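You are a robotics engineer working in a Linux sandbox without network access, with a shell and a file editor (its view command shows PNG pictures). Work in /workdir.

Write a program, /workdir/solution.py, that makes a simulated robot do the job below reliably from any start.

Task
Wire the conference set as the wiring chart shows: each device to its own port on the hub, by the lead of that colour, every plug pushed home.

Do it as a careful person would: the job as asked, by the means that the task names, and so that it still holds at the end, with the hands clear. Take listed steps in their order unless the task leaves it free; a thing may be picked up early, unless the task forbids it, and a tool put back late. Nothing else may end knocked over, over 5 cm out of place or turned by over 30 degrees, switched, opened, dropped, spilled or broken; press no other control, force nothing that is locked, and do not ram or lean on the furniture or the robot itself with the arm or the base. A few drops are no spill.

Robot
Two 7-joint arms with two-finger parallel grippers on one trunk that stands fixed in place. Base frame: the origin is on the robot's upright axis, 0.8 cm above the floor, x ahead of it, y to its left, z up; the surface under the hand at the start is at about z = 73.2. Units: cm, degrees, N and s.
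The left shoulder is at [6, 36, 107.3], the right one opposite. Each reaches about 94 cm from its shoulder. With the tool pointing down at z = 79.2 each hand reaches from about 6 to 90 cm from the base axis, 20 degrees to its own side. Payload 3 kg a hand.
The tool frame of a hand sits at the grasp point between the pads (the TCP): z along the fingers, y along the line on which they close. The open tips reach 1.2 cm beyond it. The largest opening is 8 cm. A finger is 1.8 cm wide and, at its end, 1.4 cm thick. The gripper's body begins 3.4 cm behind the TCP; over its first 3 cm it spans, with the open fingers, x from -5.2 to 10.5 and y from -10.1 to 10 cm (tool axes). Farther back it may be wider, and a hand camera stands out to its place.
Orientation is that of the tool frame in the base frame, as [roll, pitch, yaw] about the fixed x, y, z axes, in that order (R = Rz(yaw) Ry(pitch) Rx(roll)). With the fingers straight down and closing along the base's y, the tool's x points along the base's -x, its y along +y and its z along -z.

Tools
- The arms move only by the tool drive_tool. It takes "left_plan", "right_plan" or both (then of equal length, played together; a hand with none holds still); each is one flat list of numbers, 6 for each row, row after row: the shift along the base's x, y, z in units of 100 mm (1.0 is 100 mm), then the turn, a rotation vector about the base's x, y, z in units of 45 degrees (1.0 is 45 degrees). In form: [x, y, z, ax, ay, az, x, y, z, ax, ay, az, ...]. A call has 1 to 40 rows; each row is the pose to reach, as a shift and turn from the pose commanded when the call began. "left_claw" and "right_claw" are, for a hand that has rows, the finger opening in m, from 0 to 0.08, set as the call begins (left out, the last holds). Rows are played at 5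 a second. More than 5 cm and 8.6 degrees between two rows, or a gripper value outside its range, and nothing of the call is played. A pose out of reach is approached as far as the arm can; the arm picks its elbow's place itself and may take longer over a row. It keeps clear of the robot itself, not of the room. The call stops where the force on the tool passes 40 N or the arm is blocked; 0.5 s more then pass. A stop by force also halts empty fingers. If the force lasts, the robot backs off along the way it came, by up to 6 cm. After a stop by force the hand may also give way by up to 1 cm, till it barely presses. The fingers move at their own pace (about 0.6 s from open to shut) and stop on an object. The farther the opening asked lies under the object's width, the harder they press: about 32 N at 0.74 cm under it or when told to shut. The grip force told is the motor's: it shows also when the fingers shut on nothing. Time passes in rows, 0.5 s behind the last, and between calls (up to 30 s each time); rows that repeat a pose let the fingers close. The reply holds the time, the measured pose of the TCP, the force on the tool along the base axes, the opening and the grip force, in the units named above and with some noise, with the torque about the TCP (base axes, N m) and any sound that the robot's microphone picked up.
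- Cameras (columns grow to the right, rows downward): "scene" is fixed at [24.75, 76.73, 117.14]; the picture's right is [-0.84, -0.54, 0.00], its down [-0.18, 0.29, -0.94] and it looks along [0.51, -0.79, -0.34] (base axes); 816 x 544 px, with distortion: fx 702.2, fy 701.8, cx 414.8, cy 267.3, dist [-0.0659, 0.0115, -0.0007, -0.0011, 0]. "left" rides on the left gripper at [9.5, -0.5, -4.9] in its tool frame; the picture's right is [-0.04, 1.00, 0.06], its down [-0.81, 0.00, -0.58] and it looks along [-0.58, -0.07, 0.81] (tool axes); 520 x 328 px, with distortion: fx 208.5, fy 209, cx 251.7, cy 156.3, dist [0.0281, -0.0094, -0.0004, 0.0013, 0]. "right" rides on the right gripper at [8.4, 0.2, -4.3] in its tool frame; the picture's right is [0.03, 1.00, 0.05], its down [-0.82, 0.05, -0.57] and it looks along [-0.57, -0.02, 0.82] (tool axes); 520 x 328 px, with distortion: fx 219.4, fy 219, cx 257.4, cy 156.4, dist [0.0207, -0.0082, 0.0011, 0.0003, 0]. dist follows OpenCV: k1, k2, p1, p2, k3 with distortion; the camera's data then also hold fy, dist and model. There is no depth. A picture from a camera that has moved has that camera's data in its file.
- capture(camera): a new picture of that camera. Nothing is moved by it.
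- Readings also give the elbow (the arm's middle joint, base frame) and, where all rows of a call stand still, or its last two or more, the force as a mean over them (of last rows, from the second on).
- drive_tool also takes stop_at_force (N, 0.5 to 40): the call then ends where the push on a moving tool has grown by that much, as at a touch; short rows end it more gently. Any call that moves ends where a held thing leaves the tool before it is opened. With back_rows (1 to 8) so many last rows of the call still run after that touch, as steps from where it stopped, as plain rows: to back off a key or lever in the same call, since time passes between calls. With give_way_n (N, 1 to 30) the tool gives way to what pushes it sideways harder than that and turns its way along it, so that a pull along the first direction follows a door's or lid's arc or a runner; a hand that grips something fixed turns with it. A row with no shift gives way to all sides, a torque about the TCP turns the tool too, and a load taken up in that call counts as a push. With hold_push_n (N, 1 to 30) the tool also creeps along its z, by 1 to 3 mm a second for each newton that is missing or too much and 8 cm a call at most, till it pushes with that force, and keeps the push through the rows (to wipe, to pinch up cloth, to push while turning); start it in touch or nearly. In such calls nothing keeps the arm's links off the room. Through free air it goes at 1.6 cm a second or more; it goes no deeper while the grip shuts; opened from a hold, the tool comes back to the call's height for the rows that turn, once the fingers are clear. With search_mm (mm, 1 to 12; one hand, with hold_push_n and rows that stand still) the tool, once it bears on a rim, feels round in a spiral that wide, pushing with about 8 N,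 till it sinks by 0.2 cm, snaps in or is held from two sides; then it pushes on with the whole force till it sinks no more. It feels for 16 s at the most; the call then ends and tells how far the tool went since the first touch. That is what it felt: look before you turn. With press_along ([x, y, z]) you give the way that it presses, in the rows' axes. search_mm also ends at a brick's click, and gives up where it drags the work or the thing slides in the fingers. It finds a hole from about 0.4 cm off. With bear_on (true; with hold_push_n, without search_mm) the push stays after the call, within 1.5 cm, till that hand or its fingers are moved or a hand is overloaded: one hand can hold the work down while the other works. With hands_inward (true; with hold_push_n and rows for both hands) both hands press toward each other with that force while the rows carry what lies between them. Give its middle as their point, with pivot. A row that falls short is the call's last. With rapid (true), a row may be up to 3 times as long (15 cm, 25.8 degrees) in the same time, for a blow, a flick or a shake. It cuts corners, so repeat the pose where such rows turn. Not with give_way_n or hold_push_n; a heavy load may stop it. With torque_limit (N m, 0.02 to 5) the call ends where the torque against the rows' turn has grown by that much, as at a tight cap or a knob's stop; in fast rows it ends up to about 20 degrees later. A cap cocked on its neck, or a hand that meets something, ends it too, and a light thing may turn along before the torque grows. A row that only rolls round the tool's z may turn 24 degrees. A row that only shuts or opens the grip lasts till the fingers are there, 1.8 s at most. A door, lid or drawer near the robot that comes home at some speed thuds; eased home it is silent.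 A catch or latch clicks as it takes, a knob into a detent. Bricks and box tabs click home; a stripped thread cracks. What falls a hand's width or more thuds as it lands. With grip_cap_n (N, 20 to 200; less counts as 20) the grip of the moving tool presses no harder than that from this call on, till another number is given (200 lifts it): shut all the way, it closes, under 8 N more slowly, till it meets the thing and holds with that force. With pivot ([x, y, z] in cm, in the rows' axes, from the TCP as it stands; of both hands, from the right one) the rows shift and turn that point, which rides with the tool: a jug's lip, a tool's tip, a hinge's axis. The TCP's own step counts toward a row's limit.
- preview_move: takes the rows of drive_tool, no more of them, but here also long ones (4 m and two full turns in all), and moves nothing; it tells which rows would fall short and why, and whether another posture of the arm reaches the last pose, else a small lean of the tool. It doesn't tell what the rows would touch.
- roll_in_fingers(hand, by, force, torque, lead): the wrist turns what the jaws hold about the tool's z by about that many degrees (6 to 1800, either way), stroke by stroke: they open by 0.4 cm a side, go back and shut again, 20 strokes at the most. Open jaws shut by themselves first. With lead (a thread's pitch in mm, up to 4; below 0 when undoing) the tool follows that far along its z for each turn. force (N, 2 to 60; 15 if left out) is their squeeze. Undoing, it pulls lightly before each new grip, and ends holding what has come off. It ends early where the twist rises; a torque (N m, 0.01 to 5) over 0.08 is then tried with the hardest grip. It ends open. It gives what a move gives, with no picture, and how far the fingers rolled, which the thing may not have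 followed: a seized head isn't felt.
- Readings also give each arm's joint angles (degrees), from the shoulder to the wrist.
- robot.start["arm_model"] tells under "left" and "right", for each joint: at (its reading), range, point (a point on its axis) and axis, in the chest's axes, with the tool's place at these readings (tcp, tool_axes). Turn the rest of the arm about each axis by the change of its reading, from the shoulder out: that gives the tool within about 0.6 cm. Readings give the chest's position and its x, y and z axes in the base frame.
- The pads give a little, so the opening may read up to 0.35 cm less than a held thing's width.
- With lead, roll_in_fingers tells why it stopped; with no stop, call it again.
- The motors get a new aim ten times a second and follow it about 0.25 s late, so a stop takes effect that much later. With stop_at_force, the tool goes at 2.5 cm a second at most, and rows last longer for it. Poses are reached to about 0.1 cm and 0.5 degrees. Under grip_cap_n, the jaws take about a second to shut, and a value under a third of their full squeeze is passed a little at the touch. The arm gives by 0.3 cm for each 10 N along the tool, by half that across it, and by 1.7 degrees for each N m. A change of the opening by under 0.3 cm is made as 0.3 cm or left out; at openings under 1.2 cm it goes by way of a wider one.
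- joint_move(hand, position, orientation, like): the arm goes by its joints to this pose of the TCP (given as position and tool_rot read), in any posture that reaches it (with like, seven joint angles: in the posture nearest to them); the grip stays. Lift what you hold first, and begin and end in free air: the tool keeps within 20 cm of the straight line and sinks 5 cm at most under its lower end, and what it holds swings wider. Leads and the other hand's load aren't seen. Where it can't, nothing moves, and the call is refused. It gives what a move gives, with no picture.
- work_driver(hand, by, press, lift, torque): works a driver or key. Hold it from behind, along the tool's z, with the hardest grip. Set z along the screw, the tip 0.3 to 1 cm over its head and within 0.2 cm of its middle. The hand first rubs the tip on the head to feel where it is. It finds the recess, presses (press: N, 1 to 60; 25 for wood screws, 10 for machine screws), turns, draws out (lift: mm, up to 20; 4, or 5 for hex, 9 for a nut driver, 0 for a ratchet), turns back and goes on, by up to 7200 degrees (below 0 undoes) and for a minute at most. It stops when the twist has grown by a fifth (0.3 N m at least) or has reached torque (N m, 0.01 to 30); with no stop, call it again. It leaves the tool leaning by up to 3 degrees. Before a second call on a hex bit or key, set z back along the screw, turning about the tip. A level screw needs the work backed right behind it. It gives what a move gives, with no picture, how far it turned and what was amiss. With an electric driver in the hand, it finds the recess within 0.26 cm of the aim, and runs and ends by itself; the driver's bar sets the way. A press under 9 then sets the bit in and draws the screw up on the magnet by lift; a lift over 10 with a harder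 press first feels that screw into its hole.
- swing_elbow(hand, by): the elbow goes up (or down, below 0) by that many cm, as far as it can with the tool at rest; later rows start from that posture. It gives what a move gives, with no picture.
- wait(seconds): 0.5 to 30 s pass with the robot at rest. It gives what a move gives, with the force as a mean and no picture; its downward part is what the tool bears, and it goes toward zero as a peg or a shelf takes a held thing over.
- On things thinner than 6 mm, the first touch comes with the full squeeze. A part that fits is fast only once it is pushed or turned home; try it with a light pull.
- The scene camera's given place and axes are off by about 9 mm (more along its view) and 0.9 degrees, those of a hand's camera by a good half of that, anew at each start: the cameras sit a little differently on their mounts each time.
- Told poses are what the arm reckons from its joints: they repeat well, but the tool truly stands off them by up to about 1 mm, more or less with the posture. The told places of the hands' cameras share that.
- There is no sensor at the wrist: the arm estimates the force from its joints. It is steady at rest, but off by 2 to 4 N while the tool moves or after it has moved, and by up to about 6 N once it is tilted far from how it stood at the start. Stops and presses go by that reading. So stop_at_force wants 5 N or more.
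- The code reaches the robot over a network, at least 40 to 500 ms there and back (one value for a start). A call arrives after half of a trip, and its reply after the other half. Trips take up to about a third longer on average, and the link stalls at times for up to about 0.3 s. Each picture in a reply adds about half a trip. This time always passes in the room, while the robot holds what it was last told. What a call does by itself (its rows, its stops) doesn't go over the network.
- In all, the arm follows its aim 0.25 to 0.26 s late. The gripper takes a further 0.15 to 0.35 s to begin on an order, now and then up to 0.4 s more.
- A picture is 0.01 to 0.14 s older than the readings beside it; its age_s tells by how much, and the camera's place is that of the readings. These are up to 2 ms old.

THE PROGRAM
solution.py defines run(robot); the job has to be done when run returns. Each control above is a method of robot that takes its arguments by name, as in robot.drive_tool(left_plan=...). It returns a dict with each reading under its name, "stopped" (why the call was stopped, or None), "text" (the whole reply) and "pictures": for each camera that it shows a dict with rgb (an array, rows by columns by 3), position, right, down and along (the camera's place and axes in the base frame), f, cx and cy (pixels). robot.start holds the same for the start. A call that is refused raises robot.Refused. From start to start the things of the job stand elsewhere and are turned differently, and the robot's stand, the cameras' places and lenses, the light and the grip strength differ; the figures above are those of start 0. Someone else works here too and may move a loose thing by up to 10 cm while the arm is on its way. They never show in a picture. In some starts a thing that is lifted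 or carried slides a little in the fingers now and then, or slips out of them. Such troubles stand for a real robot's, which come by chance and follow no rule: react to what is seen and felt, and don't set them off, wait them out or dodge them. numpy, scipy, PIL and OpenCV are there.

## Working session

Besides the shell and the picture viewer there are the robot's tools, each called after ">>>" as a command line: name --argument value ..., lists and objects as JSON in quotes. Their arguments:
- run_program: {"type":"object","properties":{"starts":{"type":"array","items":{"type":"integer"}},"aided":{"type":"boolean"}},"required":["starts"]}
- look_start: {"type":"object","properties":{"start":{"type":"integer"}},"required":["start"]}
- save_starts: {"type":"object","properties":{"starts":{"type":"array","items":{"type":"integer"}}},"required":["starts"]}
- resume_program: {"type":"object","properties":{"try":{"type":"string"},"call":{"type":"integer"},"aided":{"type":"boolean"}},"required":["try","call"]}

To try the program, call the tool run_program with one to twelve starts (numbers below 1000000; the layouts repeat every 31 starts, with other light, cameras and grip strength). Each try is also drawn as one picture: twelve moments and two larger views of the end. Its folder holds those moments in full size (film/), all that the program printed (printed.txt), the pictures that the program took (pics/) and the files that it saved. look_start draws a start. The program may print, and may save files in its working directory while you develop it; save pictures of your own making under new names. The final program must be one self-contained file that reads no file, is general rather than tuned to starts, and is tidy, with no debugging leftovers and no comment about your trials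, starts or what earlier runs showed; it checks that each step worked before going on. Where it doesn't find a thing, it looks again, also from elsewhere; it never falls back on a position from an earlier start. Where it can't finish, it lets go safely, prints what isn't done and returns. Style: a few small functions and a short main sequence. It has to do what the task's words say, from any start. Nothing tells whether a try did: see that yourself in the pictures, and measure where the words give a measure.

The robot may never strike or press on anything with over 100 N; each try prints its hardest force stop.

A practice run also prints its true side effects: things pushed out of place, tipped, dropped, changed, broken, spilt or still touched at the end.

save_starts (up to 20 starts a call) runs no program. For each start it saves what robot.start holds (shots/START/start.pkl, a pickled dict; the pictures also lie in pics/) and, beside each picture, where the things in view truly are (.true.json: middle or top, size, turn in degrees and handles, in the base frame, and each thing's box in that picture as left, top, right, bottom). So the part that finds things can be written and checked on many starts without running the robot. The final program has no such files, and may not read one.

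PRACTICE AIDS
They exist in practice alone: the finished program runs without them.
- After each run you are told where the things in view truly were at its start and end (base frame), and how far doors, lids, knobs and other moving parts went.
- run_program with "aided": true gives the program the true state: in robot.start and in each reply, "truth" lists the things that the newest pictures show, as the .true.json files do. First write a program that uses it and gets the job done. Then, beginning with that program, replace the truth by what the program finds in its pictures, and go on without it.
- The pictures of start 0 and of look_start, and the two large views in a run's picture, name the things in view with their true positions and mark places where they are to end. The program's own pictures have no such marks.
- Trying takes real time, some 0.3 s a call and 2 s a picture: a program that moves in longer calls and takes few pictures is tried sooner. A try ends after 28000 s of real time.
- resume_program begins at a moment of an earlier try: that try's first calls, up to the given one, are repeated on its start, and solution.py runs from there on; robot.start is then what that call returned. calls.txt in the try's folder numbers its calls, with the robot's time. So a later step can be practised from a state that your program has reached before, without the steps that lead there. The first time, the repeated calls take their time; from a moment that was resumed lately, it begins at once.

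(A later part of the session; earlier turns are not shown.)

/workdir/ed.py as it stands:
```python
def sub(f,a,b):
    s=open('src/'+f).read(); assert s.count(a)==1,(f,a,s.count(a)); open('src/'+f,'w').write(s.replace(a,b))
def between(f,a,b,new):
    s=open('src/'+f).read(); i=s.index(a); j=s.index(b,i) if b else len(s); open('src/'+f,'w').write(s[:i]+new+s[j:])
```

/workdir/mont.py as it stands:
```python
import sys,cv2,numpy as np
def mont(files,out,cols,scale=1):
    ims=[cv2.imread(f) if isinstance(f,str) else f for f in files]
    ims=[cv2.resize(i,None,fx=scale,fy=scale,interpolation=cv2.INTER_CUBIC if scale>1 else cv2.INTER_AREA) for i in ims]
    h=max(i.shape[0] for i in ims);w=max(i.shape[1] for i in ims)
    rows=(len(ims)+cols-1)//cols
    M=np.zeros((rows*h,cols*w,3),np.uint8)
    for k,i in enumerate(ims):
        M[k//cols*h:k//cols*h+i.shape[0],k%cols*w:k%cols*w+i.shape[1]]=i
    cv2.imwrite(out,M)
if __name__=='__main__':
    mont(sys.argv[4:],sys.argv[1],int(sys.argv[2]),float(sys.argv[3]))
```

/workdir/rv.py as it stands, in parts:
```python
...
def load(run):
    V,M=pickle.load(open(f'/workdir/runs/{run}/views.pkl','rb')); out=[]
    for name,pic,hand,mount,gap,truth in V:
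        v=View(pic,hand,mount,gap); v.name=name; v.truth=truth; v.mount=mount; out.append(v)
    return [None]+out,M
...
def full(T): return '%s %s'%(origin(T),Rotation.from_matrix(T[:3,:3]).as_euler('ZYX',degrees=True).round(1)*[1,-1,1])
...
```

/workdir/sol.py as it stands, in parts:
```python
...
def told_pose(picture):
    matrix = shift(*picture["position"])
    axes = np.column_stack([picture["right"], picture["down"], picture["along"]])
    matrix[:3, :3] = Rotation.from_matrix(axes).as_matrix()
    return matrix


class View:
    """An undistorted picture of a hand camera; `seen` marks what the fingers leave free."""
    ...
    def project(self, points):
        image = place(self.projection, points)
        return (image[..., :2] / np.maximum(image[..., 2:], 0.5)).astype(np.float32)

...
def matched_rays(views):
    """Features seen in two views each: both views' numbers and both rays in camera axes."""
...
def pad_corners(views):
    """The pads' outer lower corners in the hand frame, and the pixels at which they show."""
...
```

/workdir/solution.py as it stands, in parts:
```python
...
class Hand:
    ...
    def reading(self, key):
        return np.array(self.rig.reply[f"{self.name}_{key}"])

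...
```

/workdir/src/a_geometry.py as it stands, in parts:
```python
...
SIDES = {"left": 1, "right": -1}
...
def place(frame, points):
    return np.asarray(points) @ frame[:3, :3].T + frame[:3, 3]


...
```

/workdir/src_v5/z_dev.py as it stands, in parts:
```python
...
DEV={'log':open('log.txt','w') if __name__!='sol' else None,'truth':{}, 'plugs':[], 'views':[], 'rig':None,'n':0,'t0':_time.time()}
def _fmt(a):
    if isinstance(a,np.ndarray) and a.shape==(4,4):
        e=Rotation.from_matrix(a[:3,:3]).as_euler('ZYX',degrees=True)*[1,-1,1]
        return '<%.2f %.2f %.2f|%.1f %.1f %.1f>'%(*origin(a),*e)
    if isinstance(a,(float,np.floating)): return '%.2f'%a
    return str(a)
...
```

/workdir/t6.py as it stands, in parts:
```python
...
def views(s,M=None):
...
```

View /workdir/runs/042_start148/film.png

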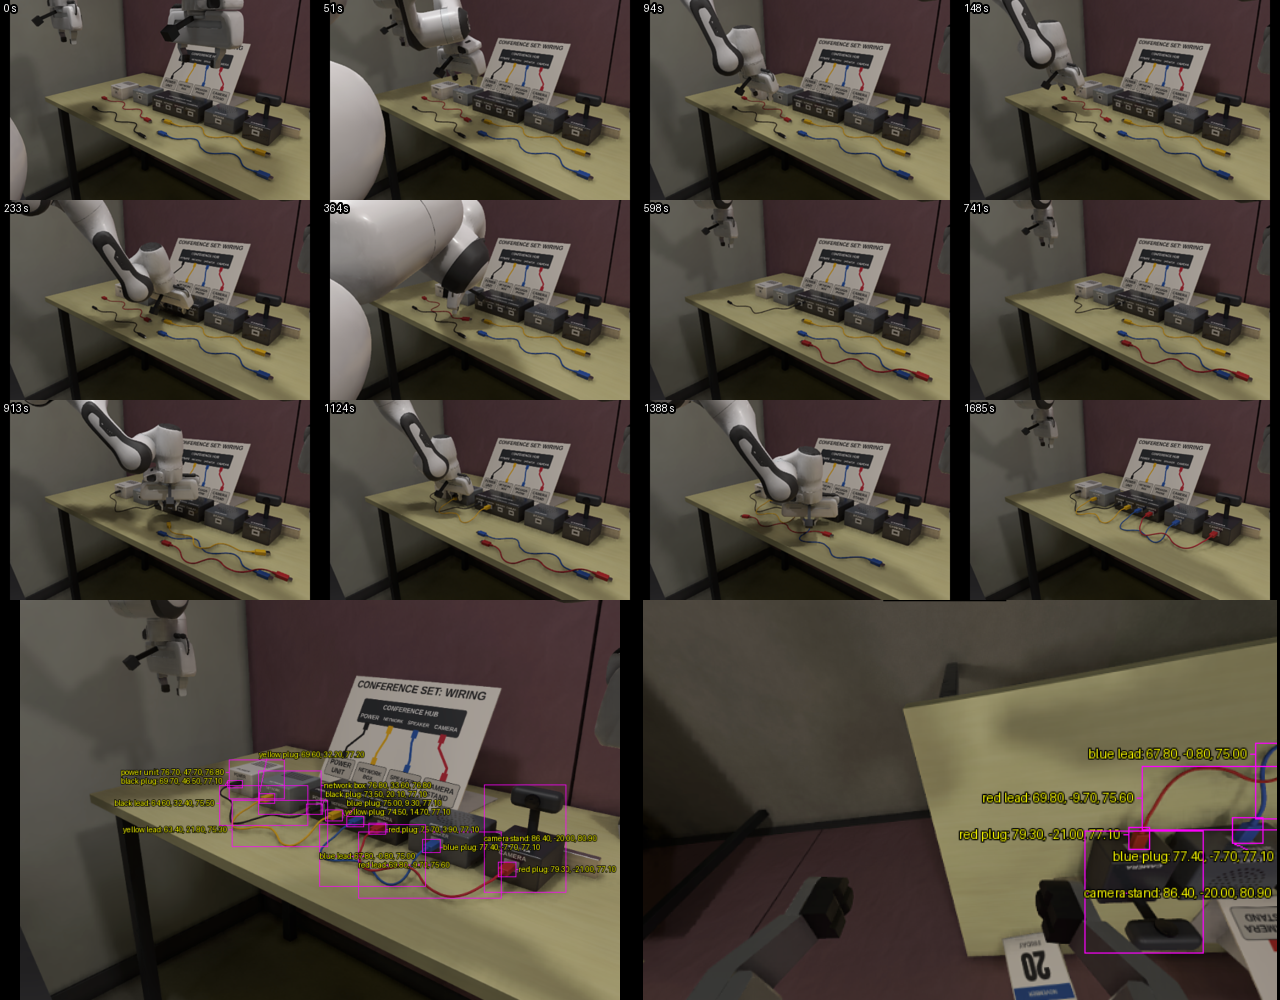

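```bash
cd /workdir && awk '{print $4,$5,$6,$7,$8,$9,$10}' runs/042_start148/calls.txt | sort | uniq -c; grep -v -E "(drive_tool|capture)$" runs/042_start148/calls.txt | head -30; ls runs/042_start148/pics | wc -l; cat src/z_dev.py; cat src/h_insert.py; cat ins.sh sm.sh; cat mkres.py
```

```text
    153 capture      
    773 drive_tool      
      2 joint_move      
331 579.6 s joint_move
754 1366.8 s joint_move
312

# ======== dev
import pickle as _pk, time as _time, traceback as _tb
np.set_printoptions(precision=2,suppress=True,linewidth=200)
DEV={'log':open('log.txt','w') if __name__!='sol' else None,'truth':{}, 'plugs':[], 'views':[], 'rig':None,'n':0,'t0':_time.time()}
def _fmt(a):
    if isinstance(a,np.ndarray) and a.shape==(4,4):
        e=Rotation.from_matrix(a[:3,:3]).as_euler('ZYX',degrees=True)*[1,-1,1]
        return '<%.2f %.2f %.2f|%.1f %.1f %.1f>'%(*origin(a),*e)
    if isinstance(a,(float,np.floating)): return '%.2f'%a
    return str(a)
def note(*a):
    a=list(a); rig=DEV['rig']
    if a[0] in('box','port'):
        T=a[2]; a[2]=inv(rig.desk)@T
        if a[1] in DEV['truth']: a+=['ERR',inv(DEV['truth'][a[1]])@T]
    if a[0] in('hover','held'):
        T=a[2]; a[2]=inv(rig.desk)@T if a[0]=='hover' else ''
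        P=[pose(t['centre'],t['yaw']+90,t['tilt']-90)@shift((1-LEADS[a[1]].tip)/2) for t in DEV['plugs'] if a[1] in t['name']]
        if P: a+=['ERR',min((inv(G)@T for G in P),key=lambda E:norm(origin(E)))]
    print('%4.0f #%d'%(rig.reply['time'],len(DEV['views'])),*map(_fmt,a),file=DEV['log'],flush=True)
_look=Hand.look
def look(self):
    r=self.rig.robot.capture(camera=self.name); picture=r['pictures'][self.name]
    DEV['plugs']=[t for t in r.get('truth',[]) if 'plug' in t['name']]
    for t in r.get('truth',[]):
        for n in BOXES:
            if n in t['name'] and 'yaw' in t: DEV['truth'][n]=pose((*t['centre'][:2],t['foot_top_z'][0]),t['yaw']+90)@shift(-5.5)
    v=View(picture, told_pose(picture) @ inv(self.told_mount), self.mount, self.gap)
    DEV['views'].append((self.name,picture,v.hand,self.mount,v.gap,r.get('truth'))); return v
Hand.look=look
_ri=Rig.__init__
def ri(self,robot): _ri(self,robot); DEV['rig']=self
Rig.__init__=ri
_dr=Hand.drive
def dr(self,rows,gap=None,guard=None,**k):
    r=_dr(self,rows,gap,guard,**k); t=self.rig.reply['text']
    h=[l for l in t.split('\n') if 'heard' in l and 'snap' not in l]
    J=self.reading('joint angles'); w=abs(J[0])>100
    DEV[self.name]=w
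    h+=[l[l.find('('):] for l in t.split('\n') if 'out of reach' in l]
    if h and not r and 'heard' not in h[0]:
        if self.rig.reply['time']-DEV.get('last',-99)<15: return r
        DEV['last']=self.rig.reply['time']
    if h or (r and guard is None and not k) or (r and 'leave' in str(self.rig.reply['stopped'])): note('EVENT',h,self.rig.reply['stopped'],inv(self.rig.desk)@self.pose)
    return r
Hand.drive=dr
_si=Survey.__init__
def si(self,views,desk,solids):
    _si(self,views,desk,solids); DEV['n']+=1
    im=np.zeros(GRID.shape,np.uint8)
    for k,v in enumerate(views):
        rgb=v.sample(v.rgb,self.points); m=self.source==k
        im[m]=np.clip(rgb*170/np.median(rgb[m&~self.hidden].max(1)),0,255)[m][:,::-1] if (m&~self.hidden).any() else 0
    im[self.hidden]=90
    for c,m in self.masks.items(): im[m]={'red':(0,0,255),'black':(0,0,0),'yellow':(0,255,255),'blue':(255,60,0)}[c]
    cv2.imwrite('map%02d.png'%DEV['n'],im[::-1,::-1]); note('map',DEV['n'])
    DEV.setdefault('maps',[]).append((len(DEV['views']),len(views),desk.copy(),dict(DEV['rig'].boxes),set(DEV['rig'].plugged)))
Survey.__init__=si
def dev_run(f):
    def run(robot):
        try: f(robot)
        except BaseException: print(_tb.format_exc()[-400:])
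        finally:
            _pk.dump((DEV['views'],DEV.get('maps')),open('views.pkl','wb'))
    return run
if 'run' in globals(): run=dev_run(run)


# ---------------------------------------------------------------- plugging in

def sight_port(rig, hand, colour, name, lean):
    """Measure the port once more, looking past the side of the fingers."""
    slack = own_side(colour) * (1 if name == "hub" else -1)
    stations = [rig.seat(colour, name) @ pose((-back, slack * aside, rise), 0, lean)
                for back, aside, rise in ((3, 6.8, 3), (4, 9, 4), (3, -6.5, 3.5))]
    for station in (station for station in stations if rig.has_room(station, 2)):
        carry(rig, hand, station)
        frame, match = refine_box([hand.look()], name, rig.boxes[name], [colour])
        note("port", name, frame, match)
        if match > 0.8 and norm(origin(frame) - origin(rig.boxes[name])) < 0.6:
            rig.boxes[name] = frame
            return
    rig.doubted.add(name)
    raise Setback(f"the {name} box is not where it was")


def push_home(hand, home, ahead, tip):
    """Feel for the socket and push until the plug snaps in; `home` is where the TCP will then be."""
    def left_to_go():
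        return (home - origin(hand.pose)) @ ahead

    hand.snapped = False
    hand.press(ahead, 18, left_to_go() + 1.5)
    note("press", left_to_go(), hand.reading("wrist_force"), hand.snapped)
    if not hand.snapped and left_to_go() > tip - 0.3:
        hand.drive(np.zeros((5, 6)), hold_push_n=22, search_mm=4, press_along=ahead.tolist())
        note("search", origin(hand.pose) - home, hand.snapped)
    if left_to_go() < tip - 0.3:
        hand.press(ahead, 31, left_to_go() + 1.5)
    note("home", origin(hand.pose) - home, hand.load(ahead), hand.snapped)
    hand.unload(ahead)
    return hand.snapped


def free_jam(hand, home, ahead, width):
    """Grip a plug that sticks in its socket anew, raise its sagging end and push again.

    One of the pushes is on its back, where the fingers cannot slide.
    """
    for back, gap, rise in ((0.9, 0, 0.15), (0.8, 0, 0.45), (3.9, 0.7, 0), (0.7, 0, 0.6)):
        hand.set_gap(width + 0.8)
        hand.nudge(home - back * ahead - 0.15 * UP - origin(hand.pose), 0.4, guard=10)
        hand.set_gap(gap)
        hand.nudge(rise * UP, 0.1, guard=10)
        hand.press(ahead, 31, min(back + 0.3, 2.5))
        note("thumb", back, origin(hand.pose) - home, hand.reading("wrist_force"), hand.gap, hand.snapped)
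        hand.unload(ahead)
        if gap:
            hand.nudge(-0.4 * ahead, 0.3)
        if hand.snapped:
            break
    return hand.snapped


def withdraw(hand, ahead, tip, force):
    """Take the plug back from its port; False if it sticks against this force."""
    if hand.nudge(-(tip + 0.7) * ahead, 0.15, guard=force) or hand.nudge(-0.7 * UP, 0.1, guard=6):
        return False
    hand.move(raised(hand.pose, 2.5) @ shift(-1.5))
    return True


def plug_in(rig, hand, colour, name, plug):
    lead, spare = LEADS[colour], hand.spare_reach(rig.seat(colour, name) @ pose((0, 0, 1), 0, LEAN))
    lean = LEAN + np.clip(4 * (2 - spare), 0, 10)
    held = take(rig, hand, colour, plug_grip(rig, colour, plug, FIRM_GRIP + (lean - LEAN) / 100, lean))
    sight_port(rig, hand, colour, name, lean + 2)
    seat = rig.seat(colour, name)
    home, ahead = origin(seat @ inv(held)), seat[:3, 0]
    hand.move(raised(seat @ shift(-3) @ inv(held), 2), seat @ shift(-lead.tip - 1.2) @ inv(held))
    hand.move(seat @ shift(-lead.tip - 0.3) @ inv(held), pace=0.3)
    if not push_home(hand, home, ahead, lead.tip):
        if withdraw(hand, ahead, lead.tip, 10):
            rig.doubted.add(name)
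            raise Setback(f"the {colour} plug missed its socket in the {name} box")
        rig.plugged[colour, name] = False
        if not free_jam(hand, home, ahead, lead.width) and withdraw(hand, ahead, lead.tip, 30):
            del rig.plugged[colour, name]
            raise Setback(f"the {colour} plug jammed in the {name} box")
    rig.plugged[colour, name] = hand.snapped
    let_go(hand)
for r in runs/$1*; do echo $r; grep -E "INJECT|port |press|search|home|stuck|thumb|EVENT|SETBACK" $r/log.txt | sed -E 's/port (\w+).*/\1/; s/^ *[0-9]+ #[0-9]+ //; s/ +/ /g; s/False/F/; s/True/T/; s/\(the readings.*//; s/; the commanded.*//' | tr '\n' ' ' | sed 's/INJECT/\n/g'; echo; done
#!/bin/bash
# short log: sm.sh run [from to]
awk -v a=${2:-0} -v b=${3:-99999} '$1>=a && $1<=b' runs/$1/log.txt | grep -Ev " (seated|map|box|push|${SKIP:-XXX}) " | python3 -c "
import sys,re
for l in sys.stdin:
    l=l.strip(); w=l.split(); t=w[2] if len(w)>2 else ''
    if t=='hover':
        m=re.findall(r'<(.*?)>',l); e=re.split(r'[ |]',m[1]) if len(m)>1 else ['']*6; p=re.split(r'[ |]',m[0])
        print('   %s hov p%s m%s E(%s %s %s p%s)'%(w[1],p[4],l.split('>')[1].split()[0],e[0],e[1],e[2],e[4]),end=''); continue
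    if t=='grip': print(' gap',w[3],end=''); continue
    if t=='port': print(' port',w[3],end=''); continue
    if t in('press','home','search','thumb','stuck'): print(' '+re.sub(r' +',' ',' '.join(w[2:4] if t=='press' else w[2:])).replace('False','F').replace('True','T'),end=''); continue
    l=re.sub(r'\(the readings.*one|; the commanded pose.*one|\(1 is at the shoulder\)','',l)
    if t in('hoist','fetch'): l=re.sub(r'<(\S+) (\S+) \S+\|(\S+) .*?>',lambda m:'[%.0f %.0f] %.0f'%tuple(map(float,m.groups())),l)
    print('\n'+re.sub(r'\[ +','[',re.sub(r' +',' ',l))[:${W:-175}],end='')
print()"
# mkres.py run viewnumber 'code'  -> x6.py
import pickle,sys,base64
from sol import *
V,M=pickle.load(open(f'/workdir/runs/{sys.argv[1]}/views.pkl','rb')); n=int(sys.argv[2])
m=[m for m in M if m[0]<=n][-1]
st=dict(desk=m[2].tolist(),boxes={k:v.tolist() for k,v in m[3].items()},plugged={p:True for p in m[4]},
  mount={v[0]:v[3].tolist() for v in V[:n]},told={v[0]:(inv(v[2])@told_pose(v[1])).tolist() for v in V[:n]})
open('x6.py','w').write(f'''
ST={st!r}
def _x(robot):
    robot.start['pictures']={{n:robot.capture(camera=n)['pictures'][n] for n in SIDES}}
    rig=Rig(robot); rig.desk=np.array(ST['desk']); rig.boxes={{k:np.array(v) for k,v in ST['boxes'].items()}}; rig.plugged=ST['plugged']
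    for h in rig.hands: h.mount=np.array(ST['mount'][h.name]); h.told_mount=np.array(ST['told'][h.name])
    {sys.argv[3]}
    for h in rig.hands: h.rest()
    report(rig)
run=dev_run(_x)
''')
```

```bash
cd /workdir && cp solution.py tmp/final_v1.py && cp -r src src_v6 && python3 - <<'E'
from ed import *
s=open('src/z_dev.py').read()
s=s.replace("""    h=[l for l in t.split('\\n') if 'heard' in l and 'snap' not in l]
""","""    h=[l for l in t.split('\\n') if 'heard' in l and 'snap' not in l]
    _R=self.rig.desk[:3,:3]; _who='<'.join([f.name for f in _tb.extract_stack()[-2:-6:-1]])
    print('%.1f #%d'%(self.rig.reply['time'],len(DEV['views'])),self.name[0],_who,'cmd',rows[-1][:3]@_R,_fmt(inv(self.rig.desk)@self.pose),'F',(self.reading('wrist_force')@_R).round(),'T',(self.reading('torque')@_R).round(1),'g',self.gap,'SNAP'*('snap' in t),self.rig.reply['stopped'] or '',file=DEV.setdefault('tr',open('trace.txt','a')),flush=True)
""")
open('src/z_dev.py','w').write(s)
E
./build.sh; awk '$2>1040 && $2<1175' runs/042_start148/calls.txt | awk '{printf "%s:%s%s ",$1,$2,substr($4,1,1)}'; echo; awk '$2>620 && $2<760' runs/042_start148/calls.txt | awk '{printf "%s:%s%s ",$1,$2,substr($4,1,1)}'
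```

```text
579:1044.0d 580:1046.6d 581:1046.7c 582:1048.3d 583:1050.5d 584:1052.4d 585:1053.8d 586:1055.6d 587:1060.1d 588:1060.2c 589:1062.7d 590:1064.3d 591:1065.8d 592:1067.2d 593:1068.4d 594:1069.5d 595:1070.5d 596:1071.5d 597:1072.5d 598:1073.6d 599:1074.6d 600:1075.6d 601:1076.8d 602:1077.9d 603:1078.9d 604:1079.9d 605:1081.0d 606:1082.0d 607:1083.0d 608:1084.2d 609:1085.3d 610:1088.7d 611:1090.9d 612:1092.3d 613:1093.7d 614:1095.2d 615:1096.2d 616:1097.8d 617:1099.4d 618:1101.1d 619:1102.7d 620:1103.5d 621:1104.3d 622:1105.8d 623:1107.0d 624:1108.4d 625:1110.1d 626:1111.7d 627:1113.3d 628:1114.6d 629:1115.6d 630:1116.6d 631:1117.7d 632:1118.7d 633:1119.9d 634:1121.0d 635:1123.5d 636:1126.1d 637:1127.6d 638:1128.4d 639:1130.0d 640:1132.4d 641:1134.0d 642:1135.2d 643:1136.2d 644:1137.3d 645:1138.3d 646:1139.3d 647:1140.3d 648:1141.4d 649:1142.6d 650:1143.6d 651:1144.7d 652:1146.5d 653:1148.3d 654:1149.8d 655:1151.6d 656:1153.2d 657:1154.7d 658:1155.7d 659:1156.7d 660:1157.8d 661:1158.8d 662:1159.8d 663:1161.0d 664:1162.1d 665:1162.8d 666:1163.7d 667:1167.1d 668:1168.8d 669:1170.2d 670:1171.6d 671:1173.0d 
350:620.1d 351:621.7d 352:623.1d 353:624.4d 354:625.4d 355:626.4d 356:627.4d 357:633.6d 358:635.2d 359:636.6d 360:637.9d 361:638.9d 362:640.0d 363:641.0d 364:642.0d 365:643.0d 366:644.0d 367:645.1d 368:646.1d 369:647.3d 370:648.4d 371:651.4d 372:653.4d 373:654.6d 374:655.7d 375:656.9d 376:657.9d 377:659.5d 378:661.2d 379:662.8d 380:664.2d 381:665.7d 382:666.9d 383:667.9d 384:669.0d 385:671.2d 386:672.4d 387:673.4d 388:675.3d 389:676.6d 390:677.4d 391:678.7d 392:680.1d 393:681.8d 394:683.4d 395:685.0d 396:686.7d 397:687.5d 398:688.3d 399:689.8d 400:691.4d 401:692.8d 402:693.6d 403:695.3d 404:696.6d 405:698.2d 406:699.9d 407:701.3d 408:702.4d 409:704.1d 410:705.7d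 411:707.3d 412:708.1d 413:709.0d 414:710.0d 415:711.5d 416:712.7d 417:714.1d 418:716.0d 419:717.6d 420:719.2d 421:720.8d 422:721.7d 423:722.5d 424:725.5d 425:727.5d 426:729.0d 427:730.4d 428:731.8d 429:733.1d 430:735.5d 431:735.6c 432:737.9d 433:738.1c 434:741.3d 435:745.1d 436:745.2c 437:747.5d 438:747.7c 439:752.3d 440:754.9d 441:757.5d 442:759.0d 
```

>>> run_program --starts '[148,150,153]' --aided true

```text
start 148: the program ran to its end; ended at 122 s after 82 calls; force stops 0; side effects: none; picture: runs/043_start148/film.png
truly, at the start (base frame, cm): yellow lead middle [74.4, -8.5, 74.0]; yellow plug middle [69.1, 8.5, 74.4], turned 11.0 degrees; yellow plug middle [75.7, -26.2, 74.4], turned -169.0 degrees; black lead middle [56.8, 23.1, 74.0]; black plug middle [54.3, 40.6, 74.3], turned 1.0 degrees; black plug middle [55.1, 5.6, 74.3], turned -179.0 degrees; red lead middle [66.3, 32.6, 74.0]; red plug middle [64.0, 50.1, 74.3], turned 1.0 degrees; red plug middle [64.5, 15.2, 74.3], turned -179.0 degrees; blue lead middle [65.9, -14.8, 74.0]; blue plug middle [61.4, 2.2, 74.3], turned 8.0 degrees; blue plug middle [66.3, -32.4, 74.3], turned -172.0 degrees; camera stand middle [86.3, -20.1, 80.9], turned -82.0 degrees; speakerphone middle [84.4, -6.7, 76.7], turned -82.0 degrees; power unit middle [74.3, 47.1, 76.8], turned -84.0 degrees
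truly, at the end (base frame, cm): yellow lead middle [74.4, -8.5, 74.0]; yellow plug middle [69.1, 8.5, 74.4], turned 11.0 degrees; yellow plug middle [75.7, -26.2, 74.4], turned -169.0 degrees; black lead middle [56.8, 23.1, 74.0]; black plug middle [54.3, 40.6, 74.3], turned 1.0 degrees; black plug middle [55.1, 5.6, 74.3], turned -179.0 degrees; red lead middle [66.3, 32.6, 74.0]; red plug middle [64.0, 50.1, 74.3], turned 1.0 degrees; red plug middle [64.5, 15.2, 74.3], turned -179.0 degrees; blue lead middle [65.9, -14.8, 74.0]; blue plug middle [61.4, 2.2, 74.3], turned 8.0 degrees; blue plug middle [66.3, -32.4, 74.3], turned -172.0 degrees; power unit middle [74.3, 47.1, 76.8], turned -84.0 degrees; network box middle [78.6, 33.4, 76.8], turned -82.0 degrees; camera stand middle [86.3, -20.1, 80.9], turned -82.0 degrees
given up: the power box was not found
not done: the black lead is not plugged into the hub box
not done: the yellow lead is not plugged into the hub box
not done: the blue lead is not plugged into the hub box
not done: the red lead is not plugged into the hub box
not done: the yellow lead is not plugged into the network box
not done: the black lead is not plugged into the power box
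not done: the blue lead is not plugged into the speaker box
not done: the red lead is not plugged into the camera box

start 150: the program ran to its end; ended at 1613 s after 797 calls; force stops 0; side effects: none; picture: runs/043_start150/film.png
truly, at the start (base frame, cm): yellow lead middle [68.2, -29.9, 73.7]; yellow plug middle [71.6, -12.4, 74.1], turned -18.0 degrees; yellow plug middle [60.8, -46.0, 74.1], turned 162.0 degrees; black lead middle [67.6, 8.6, 73.7]; black plug middle [65.6, 26.1, 74.1], turned 0.0 degrees; black plug middle [65.5, -8.8, 74.1], turned 180.0 degrees; red lead middle [80.2, 17.2, 73.7]; red plug middle [81.5, 34.8, 74.0], turned -9.0 degrees; red plug middle [76.1, 0.3, 74.0], turned 171.0 degrees; blue lead middle [57.6, -25.2, 73.7]; blue plug middle [60.0, -7.7, 74.0], turned -14.0 degrees; blue plug middle [51.2, -41.5, 74.0], turned 166.0 degrees
truly, at the end (base frame, cm): yellow lead middle [70.9, 6.7, 74.9]; yellow plug middle [81.9, 13.1, 76.8], turned -102.0 degrees; yellow plug middle [78.5, -3.3, 76.9], turned -102.0 degrees; black lead middle [74.8, 16.2, 75.2]; black plug middle [84.7, 27.2, 76.8], turned -101.0 degrees; black plug middle [79.4, 2.1, 76.8], turned -103.0 degrees; red lead middle [66.1, -24.7, 75.2]; red plug middle [76.1, -13.8, 76.9], turned -101.0 degrees; red plug middle [70.9, -38.7, 76.7], turned -101.0 degrees; blue lead middle [66.4, -15.1, 74.9]; blue plug middle [77.2, -8.5, 76.8], turned -102.0 degrees; blue plug middle [73.7, -25.4, 76.8], turned -102.0 degrees; camera stand middle [77.9, -40.2, 80.7], turned -102.0 degrees; speakerphone middle [80.7, -26.8, 76.5], turned -102.0 degrees; power unit middle [91.6, 25.8, 76.6], turned -102.0 degrees

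start 153: the program ran to its end; ended at 1591 s after 827 calls; force stops 1, the hardest at 40 N; side effects: none; picture: runs/043_start153/film.png
truly, at the start (base frame, cm): yellow lead middle [60.1, -20.5, 74.1]; yellow plug middle [68.0, -4.2, 74.5], turned -14.0 degrees; yellow plug middle [59.7, -38.5, 74.5], turned 166.0 degrees; black lead middle [67.6, 23.0, 74.1]; black plug middle [60.6, 39.1, 74.4], turned 17.0 degrees; black plug middle [70.6, 5.6, 74.4], turned -163.0 degrees; red lead middle [75.9, 30.9, 74.3]; red plug middle [84.1, 45.7, 74.4], turned -17.0 degrees; red plug middle [73.7, 12.4, 74.4], turned 163.0 degrees; blue lead middle [73.3, -29.1, 74.1]; blue plug middle [67.9, -12.5, 74.4], turned 12.0 degrees; blue plug middle [74.9, -46.7, 74.4], turned -166.0 degrees; speakerphone middle [84.1, -17.4, 76.8], turned -90.0 degrees; camera stand middle [83.7, -32.5, 81.0], turned -100.0 degrees; conference hub middle [84.5, 2.3, 77.1], turned -90.0 degrees
truly, at the end (base frame, cm): yellow lead middle [70.9, 15.4, 75.8]; yellow plug middle [77.8, 5.0, 77.2], turned -90.0 degrees; yellow plug middle [77.9, 22.7, 77.2], turned -91.0 degrees; black lead middle [70.5, 23.0, 75.1]; black plug middle [77.7, 10.5, 77.2], turned -92.0 degrees; black plug middle [77.8, 35.7, 77.2], turned -89.0 degrees; red lead middle [70.3, -17.7, 75.8]; red plug middle [77.3, -33.0, 77.3], turned -90.0 degrees; red plug middle [77.4, -5.8, 77.3], turned -90.0 degrees; blue lead middle [68.9, -8.9, 75.2]; blue plug middle [77.4, -17.3, 77.2], turned -91.0 degrees; blue plug middle [77.6, -0.4, 77.2], turned -89.0 degrees; camera stand middle [84.4, -33.0, 81.0], turned -90.0 degrees; power unit middle [84.9, 35.7, 76.9], turned -90.0 degrees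; network box middle [84.8, 22.7, 76.9], turned -90.0 degrees
```

```bash
cd /workdir && cat runs/043_start148/log.txt; cat rv.py; grep -n "note(" src/*.py | cut -c1-170; for s in 150 153; do grep -E "mount| box " runs/043_start$s/log.txt | head -8; done
```

```text
  56 #16 box hub <23.95 -0.43 0.18|2.3 -0.0 0.0> 0.79 0.96 ERR <-0.02 -0.00 0.10|-0.2 -0.0 0.0>
  67 #18 box speaker <25.02 -19.60 -0.00|-1.0 -0.0 0.0> 0.94 0.96 ERR <-0.02 -0.01 0.10|-0.5 -0.0 0.0>
  74 #20 box camera <24.79 -33.10 0.04|-0.3 -0.0 0.0> 0.91 0.96 ERR <-0.15 0.02 0.14|0.2 -0.0 0.0>
  86 #22 box power <22.80 34.96 0.40|-16.7 -0.0 0.0> 0.67 0.66 ERR <-0.19 -0.36 0.50|-14.2 -0.0 0.0>
  94 #24 box power <22.69 34.99 0.05|-19.5 -0.0 0.0> 0.77 0.66 ERR <-0.30 -0.34 0.15|-17.0 -0.0 0.0>
 102 #26 box power <24.10 35.13 0.50|-0.0 -0.0 0.0> 0.58 0.00 ERR <1.10 -0.13 0.60|2.5 -0.0 0.0>
 110 #28 box power <12.99 40.29 0.09|-24.2 -0.0 0.0> 0.37 0.21 ERR <-10.22 4.54 0.19|-21.7 -0.0 0.0>
 118 #30 box power <15.34 22.21 -0.09|-12.8 -0.0 0.0> 0.34 0.23 ERR <-7.09 -13.42 0.01|-10.3 -0.0 0.0>
from sol import *
import pickle,sys,glob
from mont import mont
np.set_printoptions(precision=2,suppress=True,linewidth=200)
def load(run):
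    V,M=pickle.load(open(f'/workdir/runs/{run}/views.pkl','rb')); out=[]
    for name,pic,hand,mount,gap,truth in V:
        v=View(pic,hand,mount,gap); v.name=name; v.truth=truth; v.mount=mount; out.append(v)
    return [None]+out,M
def show(v,k=None):
    return np.clip(v.rgb*(k or 150/np.percentile(v.rgb.max(2),70)),0,255).astype(np.uint8)[::-1,::-1,::-1]
def full(T): return '%s %s'%(origin(T),Rotation.from_matrix(T[:3,:3]).as_euler('ZYX',degrees=True).round(1)*[1,-1,1])
def overlay(view,c,T,half=55,k=3):
    im=np.clip(view.rgb*1.6,0,255).astype(np.uint8)[...,::-1]; p=view.project(origin(T)).round().astype(int)
    im=cv2.resize(cv2.getRectSubPix(im.copy(),(2*half+1,)*2,tuple(map(float,p))),None,fx=k,fy=k,interpolation=cv2.INTER_CUBIC)
    for q in view.project(place(T,plug_outline(view,c,T)[0])): cv2.circle(im,tuple(((q-p+half+.5)*k).astype(int)),1,(0,255,0),-1)
    return im[::-1,::-1]
if __name__=='__main__':
    V,M=load(sys.argv[1]); ks=[int(k) for k in sys.argv[2:]]
    mont([show(V[k]) for k in ks],'tmp/a.png',min(3,len(ks)))
src/e_hands.py:162:        note("unwind", self.name, self.reading("joint angles").round())
src/e_hands.py:167:        note("unwound", self.reading("joint angles").round(), self.rig.reply["stopped"])
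src/f_setup.py:34:        note("box", name, frame, score, match)
src/f_setup.py:65:    note("push", name, rig.on_desk(hand.pose)[0] + 1.25, hand.reading("wrist_force"))
src/f_setup.py:90:    note("seated", colour, name, *[v for plug, match in fits for v in (origin(inv(seat) @ plug)[:2], match)])
src/f_setup.py:106:        note("loose", *[f"{c[:3]} {rig.on_desk(p)[:2].round().astype(int)} {heading(inv(rig.desk) @ p):.0f}" for c in plugs for p in plugs[c]])
src/g_plugs.py:57:    note("hover", colour, plug, match, hand.name, grip.height)
src/g_plugs.py:81:    note("grip", hand.gap, inv(rig.desk) @ hand.pose, hand.reading("wrist_force"))
src/g_plugs.py:159:                note("fetch", colour, inv(rig.desk) @ plug, "to", inv(rig.desk) @ spot, hand.name, grip.height, origin(inv(grip.frame) @ grip.plug)[:2]
src/g_plugs.py:173:            note("haul", colour, inv(rig.desk) @ grip.frame, hand.name)
src/g_plugs.py:242:                note("hoist", colour, inv(rig.desk) @ grip.plug, "to", inv(rig.desk) @ spot, hand.name, grip.height)
src/h_insert.py:13:        note("port", name, frame, match)
src/h_insert.py:28:    note("press", left_to_go(), hand.reading("wrist_force"), hand.snapped)
src/h_insert.py:31:        note("search", origin(hand.pose) - home, hand.snapped)
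src/h_insert.py:34:    note("home", origin(hand.pose) - home, hand.load(ahead), hand.snapped)
src/h_insert.py:50:        note("thumb", back, origin(hand.pose) - home, hand.reading("wrist_force"), hand.gap, hand.snapped)
src/i_main.py:37:            note("SETBACK", setback)
src/z_dev.py:12:def note(*a):
src/z_dev.py:47:    if h or (r and guard is None and not k) or (r and 'leave' in str(self.rig.reply['stopped'])): note('EVENT',h,self.rig.reply['stopped'],inv(self.rig.de
src/z_dev.py:59:    cv2.imwrite('map%02d.png'%DEV['n'],im[::-1,::-1]); note('map',DEV['n'])
  67 #16 box hub <24.06 -0.08 -0.00|0.2 -0.0 0.0> 0.79 0.97 ERR <0.10 -0.13 -0.00|0.7 -0.0 0.0>
  84 #18 box speaker <24.38 -19.97 -0.09|0.6 -0.0 0.0> 0.96 0.98 ERR <0.14 -0.06 -0.10|0.1 -0.0 0.0>
  93 #20 box camera <23.73 -34.02 -0.04|3.7 -0.0 0.0> 0.94 0.98 ERR <0.04 -0.03 -0.04|0.2 -0.0 0.0>
 104 #22 box power <23.82 34.35 -0.06|-6.2 -0.0 0.0> 0.89 0.96 ERR <0.19 -0.05 -0.06|-0.7 -0.0 0.0>
 113 #24 box network <24.73 19.70 -0.01|-2.9 -0.0 0.0> 0.96 0.98 ERR <0.12 -0.03 -0.02|-0.4 -0.0 0.0>
 122 #26 box power <23.71 34.35 0.03|-6.6 -0.0 0.0> 0.88 0.95 ERR <0.09 -0.06 -0.01|-1.1 -0.0 0.0>
 166 #28 box power <25.53 33.84 -0.00|0.4 -0.0 0.0> 0.89 0.95 ERR <0.17 -0.05 -0.05|0.9 -0.0 0.0>
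 175 #30 box network <24.75 19.69 0.02|-2.0 -0.0 0.0> 0.97 0.98 ERR <0.14 -0.05 -0.02|0.5 -0.0 0.0>
  64 #16 box hub <25.03 0.14 0.10|0.1 -0.0 0.0> 0.80 0.98 ERR <0.01 0.10 -0.08|-0.4 -0.0 0.0>
  80 #18 box speaker <24.93 -19.75 0.13|0.3 -0.0 0.0> 0.93 0.98 ERR <0.15 0.06 0.05|-0.2 -0.0 0.0>
  88 #20 box camera <24.66 -33.94 0.13|-10.8 -0.0 0.0> 0.93 0.98 ERR <0.06 0.03 0.05|-1.3 -0.0 0.0>
  99 #22 box power <22.08 33.14 -0.05|0.9 -0.0 0.0> 0.89 0.97 ERR <-0.05 -0.04 -0.13|-0.6 -0.0 0.0>
 107 #24 box network <23.79 20.61 0.02|-2.5 -0.0 0.0> 0.97 0.99 ERR <-0.15 0.12 -0.06|-1.0 -0.0 0.0>
 116 #26 box power <22.10 33.12 -0.08|0.9 -0.0 0.0> 0.88 0.97 ERR <-0.03 -0.05 -0.14|-0.6 -0.0 0.0>
 166 #28 box power <24.94 33.39 0.00|-1.1 -0.0 0.0> 0.90 0.96 ERR <-0.18 0.10 -0.06|-1.6 -0.0 0.0>
 174 #30 box network <23.84 20.59 -0.04|-1.3 -0.0 0.0> 0.97 0.98 ERR <-0.10 0.11 -0.10|0.2 -0.0 0.0>
```

```bash
cd /workdir && python3 rv.py 043_start148 21 22 23 24 25 26 1 2 3 4 5 6 7 15 16 && python3 - <<'E'
from rv import *
V,M=load('043_start148')
for k in (15,17,21):
    v=V[k]; told=inv(v.hand)@told_pose(v.picture); print(v.name, full(told), '->', full(inv(told)@v.mount), v.picture['f'], v.rgb.shape)
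E
```

```text
right [-8.73  0.53  4.81] [ 89.   -1.6 143.4] -> [ 0.05 -0.12 -0.5 ] [-0.2 -0.1 -0.1] 199.6 (328, 520, 3)
right [-8.73  0.53  4.81] [ 89.   -1.6 143.4] -> [ 0.05 -0.12 -0.5 ] [-0.2 -0.1 -0.1] 199.6 (328, 520, 3)
left [-8.84 -0.29  4.37] [ 94.8  -0.5 148. ] -> [0.72 0.1  1.54] [ 4.9 -0.6 -0.1] 208.0 (328, 520, 3)
```

View /workdir/tmp/a.png

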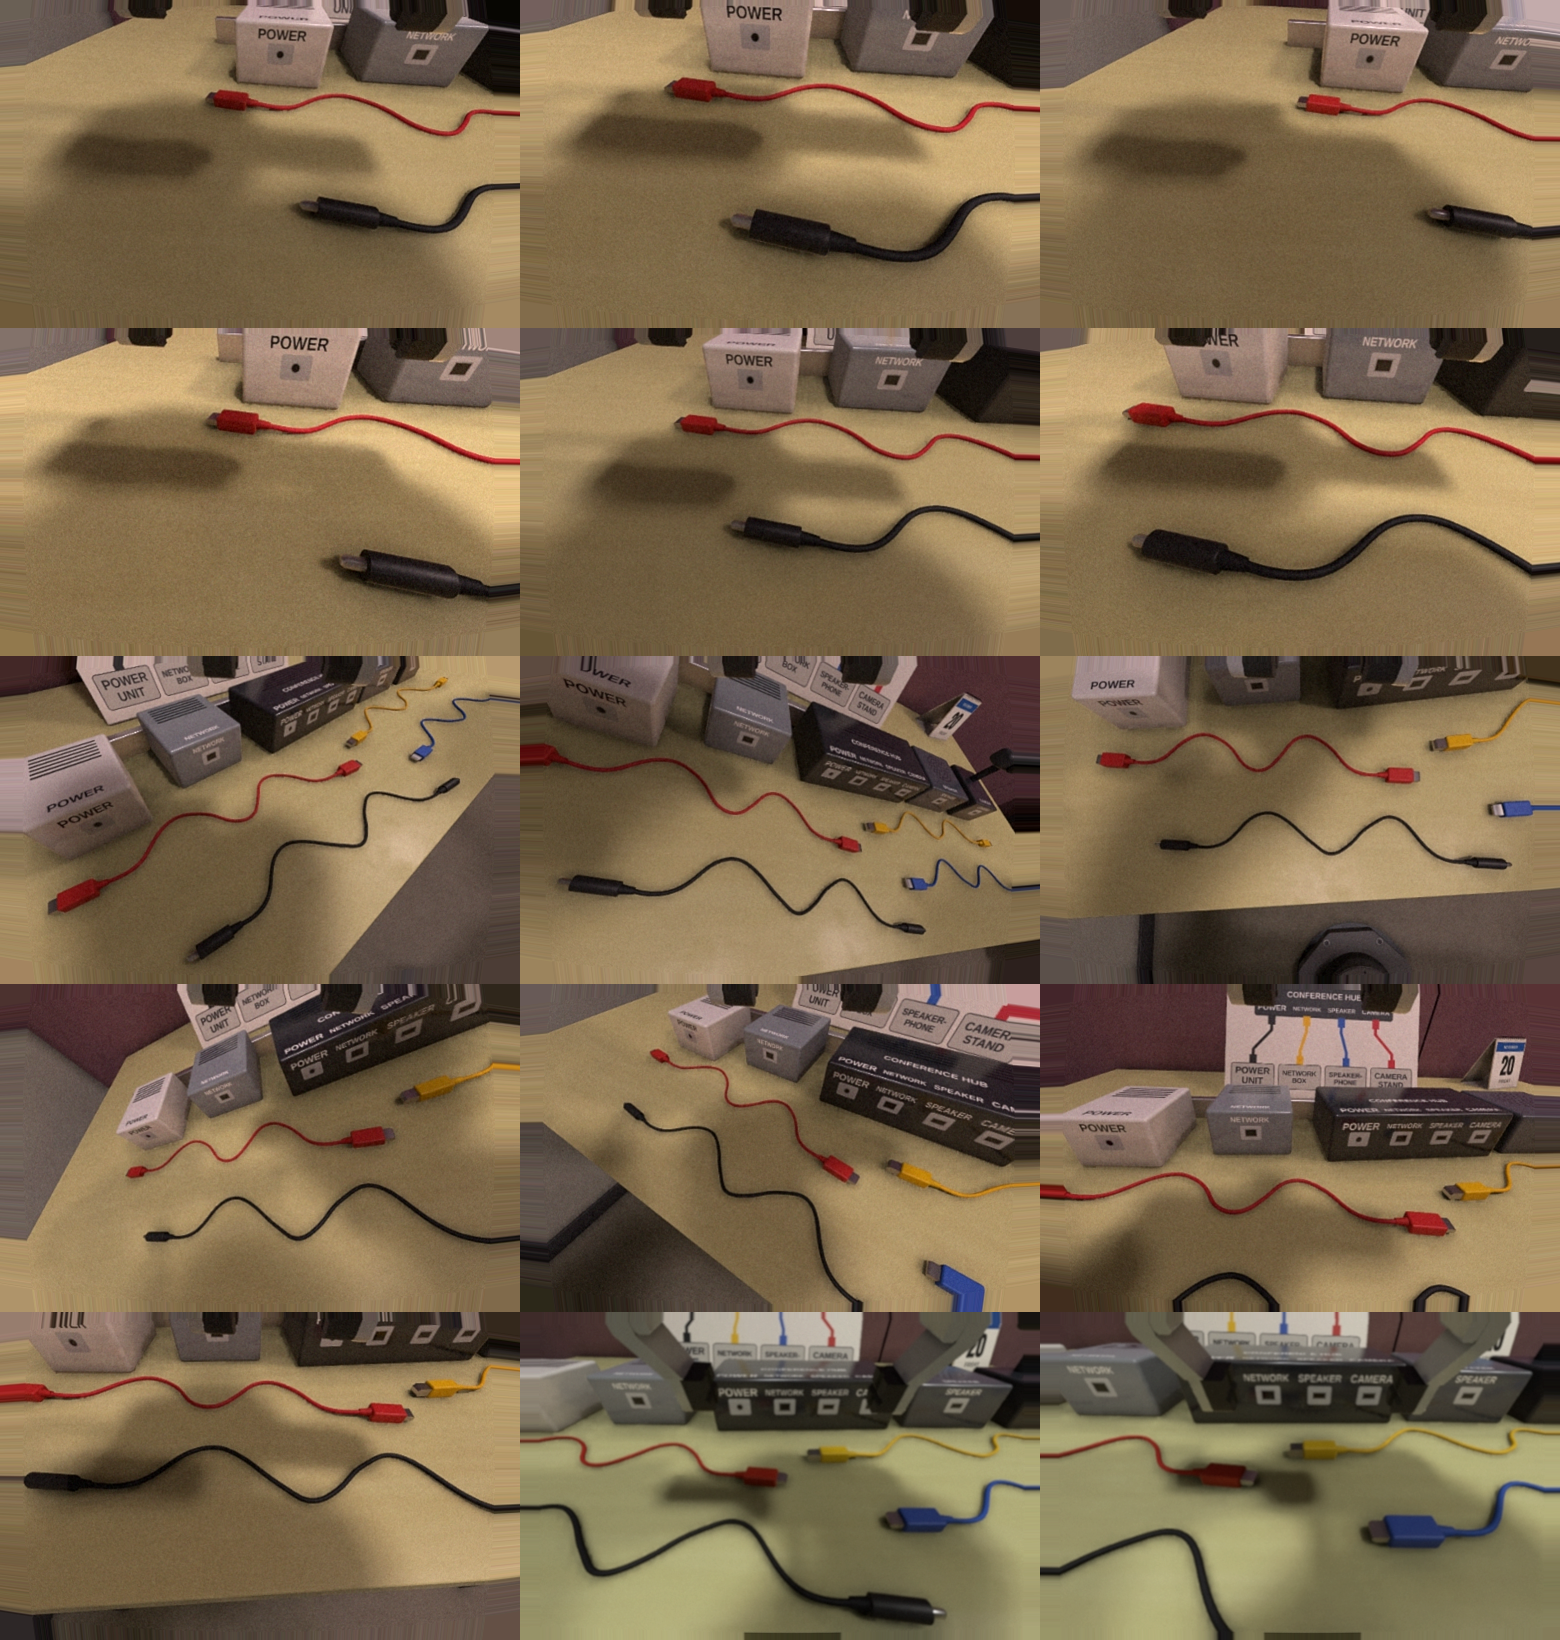

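```bash
cd /workdir && cat > k1.py <<'E'
from rv import *
import json
def raw(run,name):
    V,M=load(run); vs=[v for v in V[1:15] if v.name==name]
    return [View(v.picture,v.hand,inv(v.hand)@told_pose(v.picture),v.gap) for v in vs], vs[0].mount, V
def padpic(views,mount=None,k=3):
    if mount is not None: views=[View(v.picture,v.hand,mount,v.gap) for v in views]
    P,px=pad_corners(views); still=np.sort([v.grey for v in views],axis=0)[-3:].mean(0)
    im=cv2.cvtColor(np.clip(still*2,0,255).astype(np.uint8),cv2.COLOR_GRAY2BGR)
    im=cv2.copyMakeBorder(im,0,20,0,0,cv2.BORDER_CONSTANT,value=(80,0,0))
    im=cv2.resize(im,None,fx=k,fy=k,interpolation=cv2.INTER_CUBIC)
    for q in px: cv2.circle(im,tuple(((q+.5)*k).astype(int)),4,(0,255,0),1)
    for q in views[0].project(place(views[0].hand,P)): cv2.circle(im,tuple(((q+.5)*k).astype(int)),3,(0,0,255),-1)
    return im[-120*k:,130*k:390*k]
if __name__=='__main__':
    ims=[]
    for run in sys.argv[1:]:
        for n in SIDES:
            vs,m,V=raw(run,n); ims+=[padpic(vs),padpic(vs,m)]; print(n,len(list(matched_rays(vs))[0]))
    mont(ims,'tmp/a.png',2)
E
python3 k1.py 043_start148; cat runs/042_start148/pics/001_left.json 2>/dev/null || ls runs/042_start148/pics | head -8; ls runs/*/views.pkl | sed 's/.*start//; s/\/.*//' | sort -n | uniq | wc -l
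```

```text
left 927
right 1189
000_left.json
000_left.png
000_right.json
000_right.png
000_scene.json
000_scene.png
005_left.json
005_left.png
58
```

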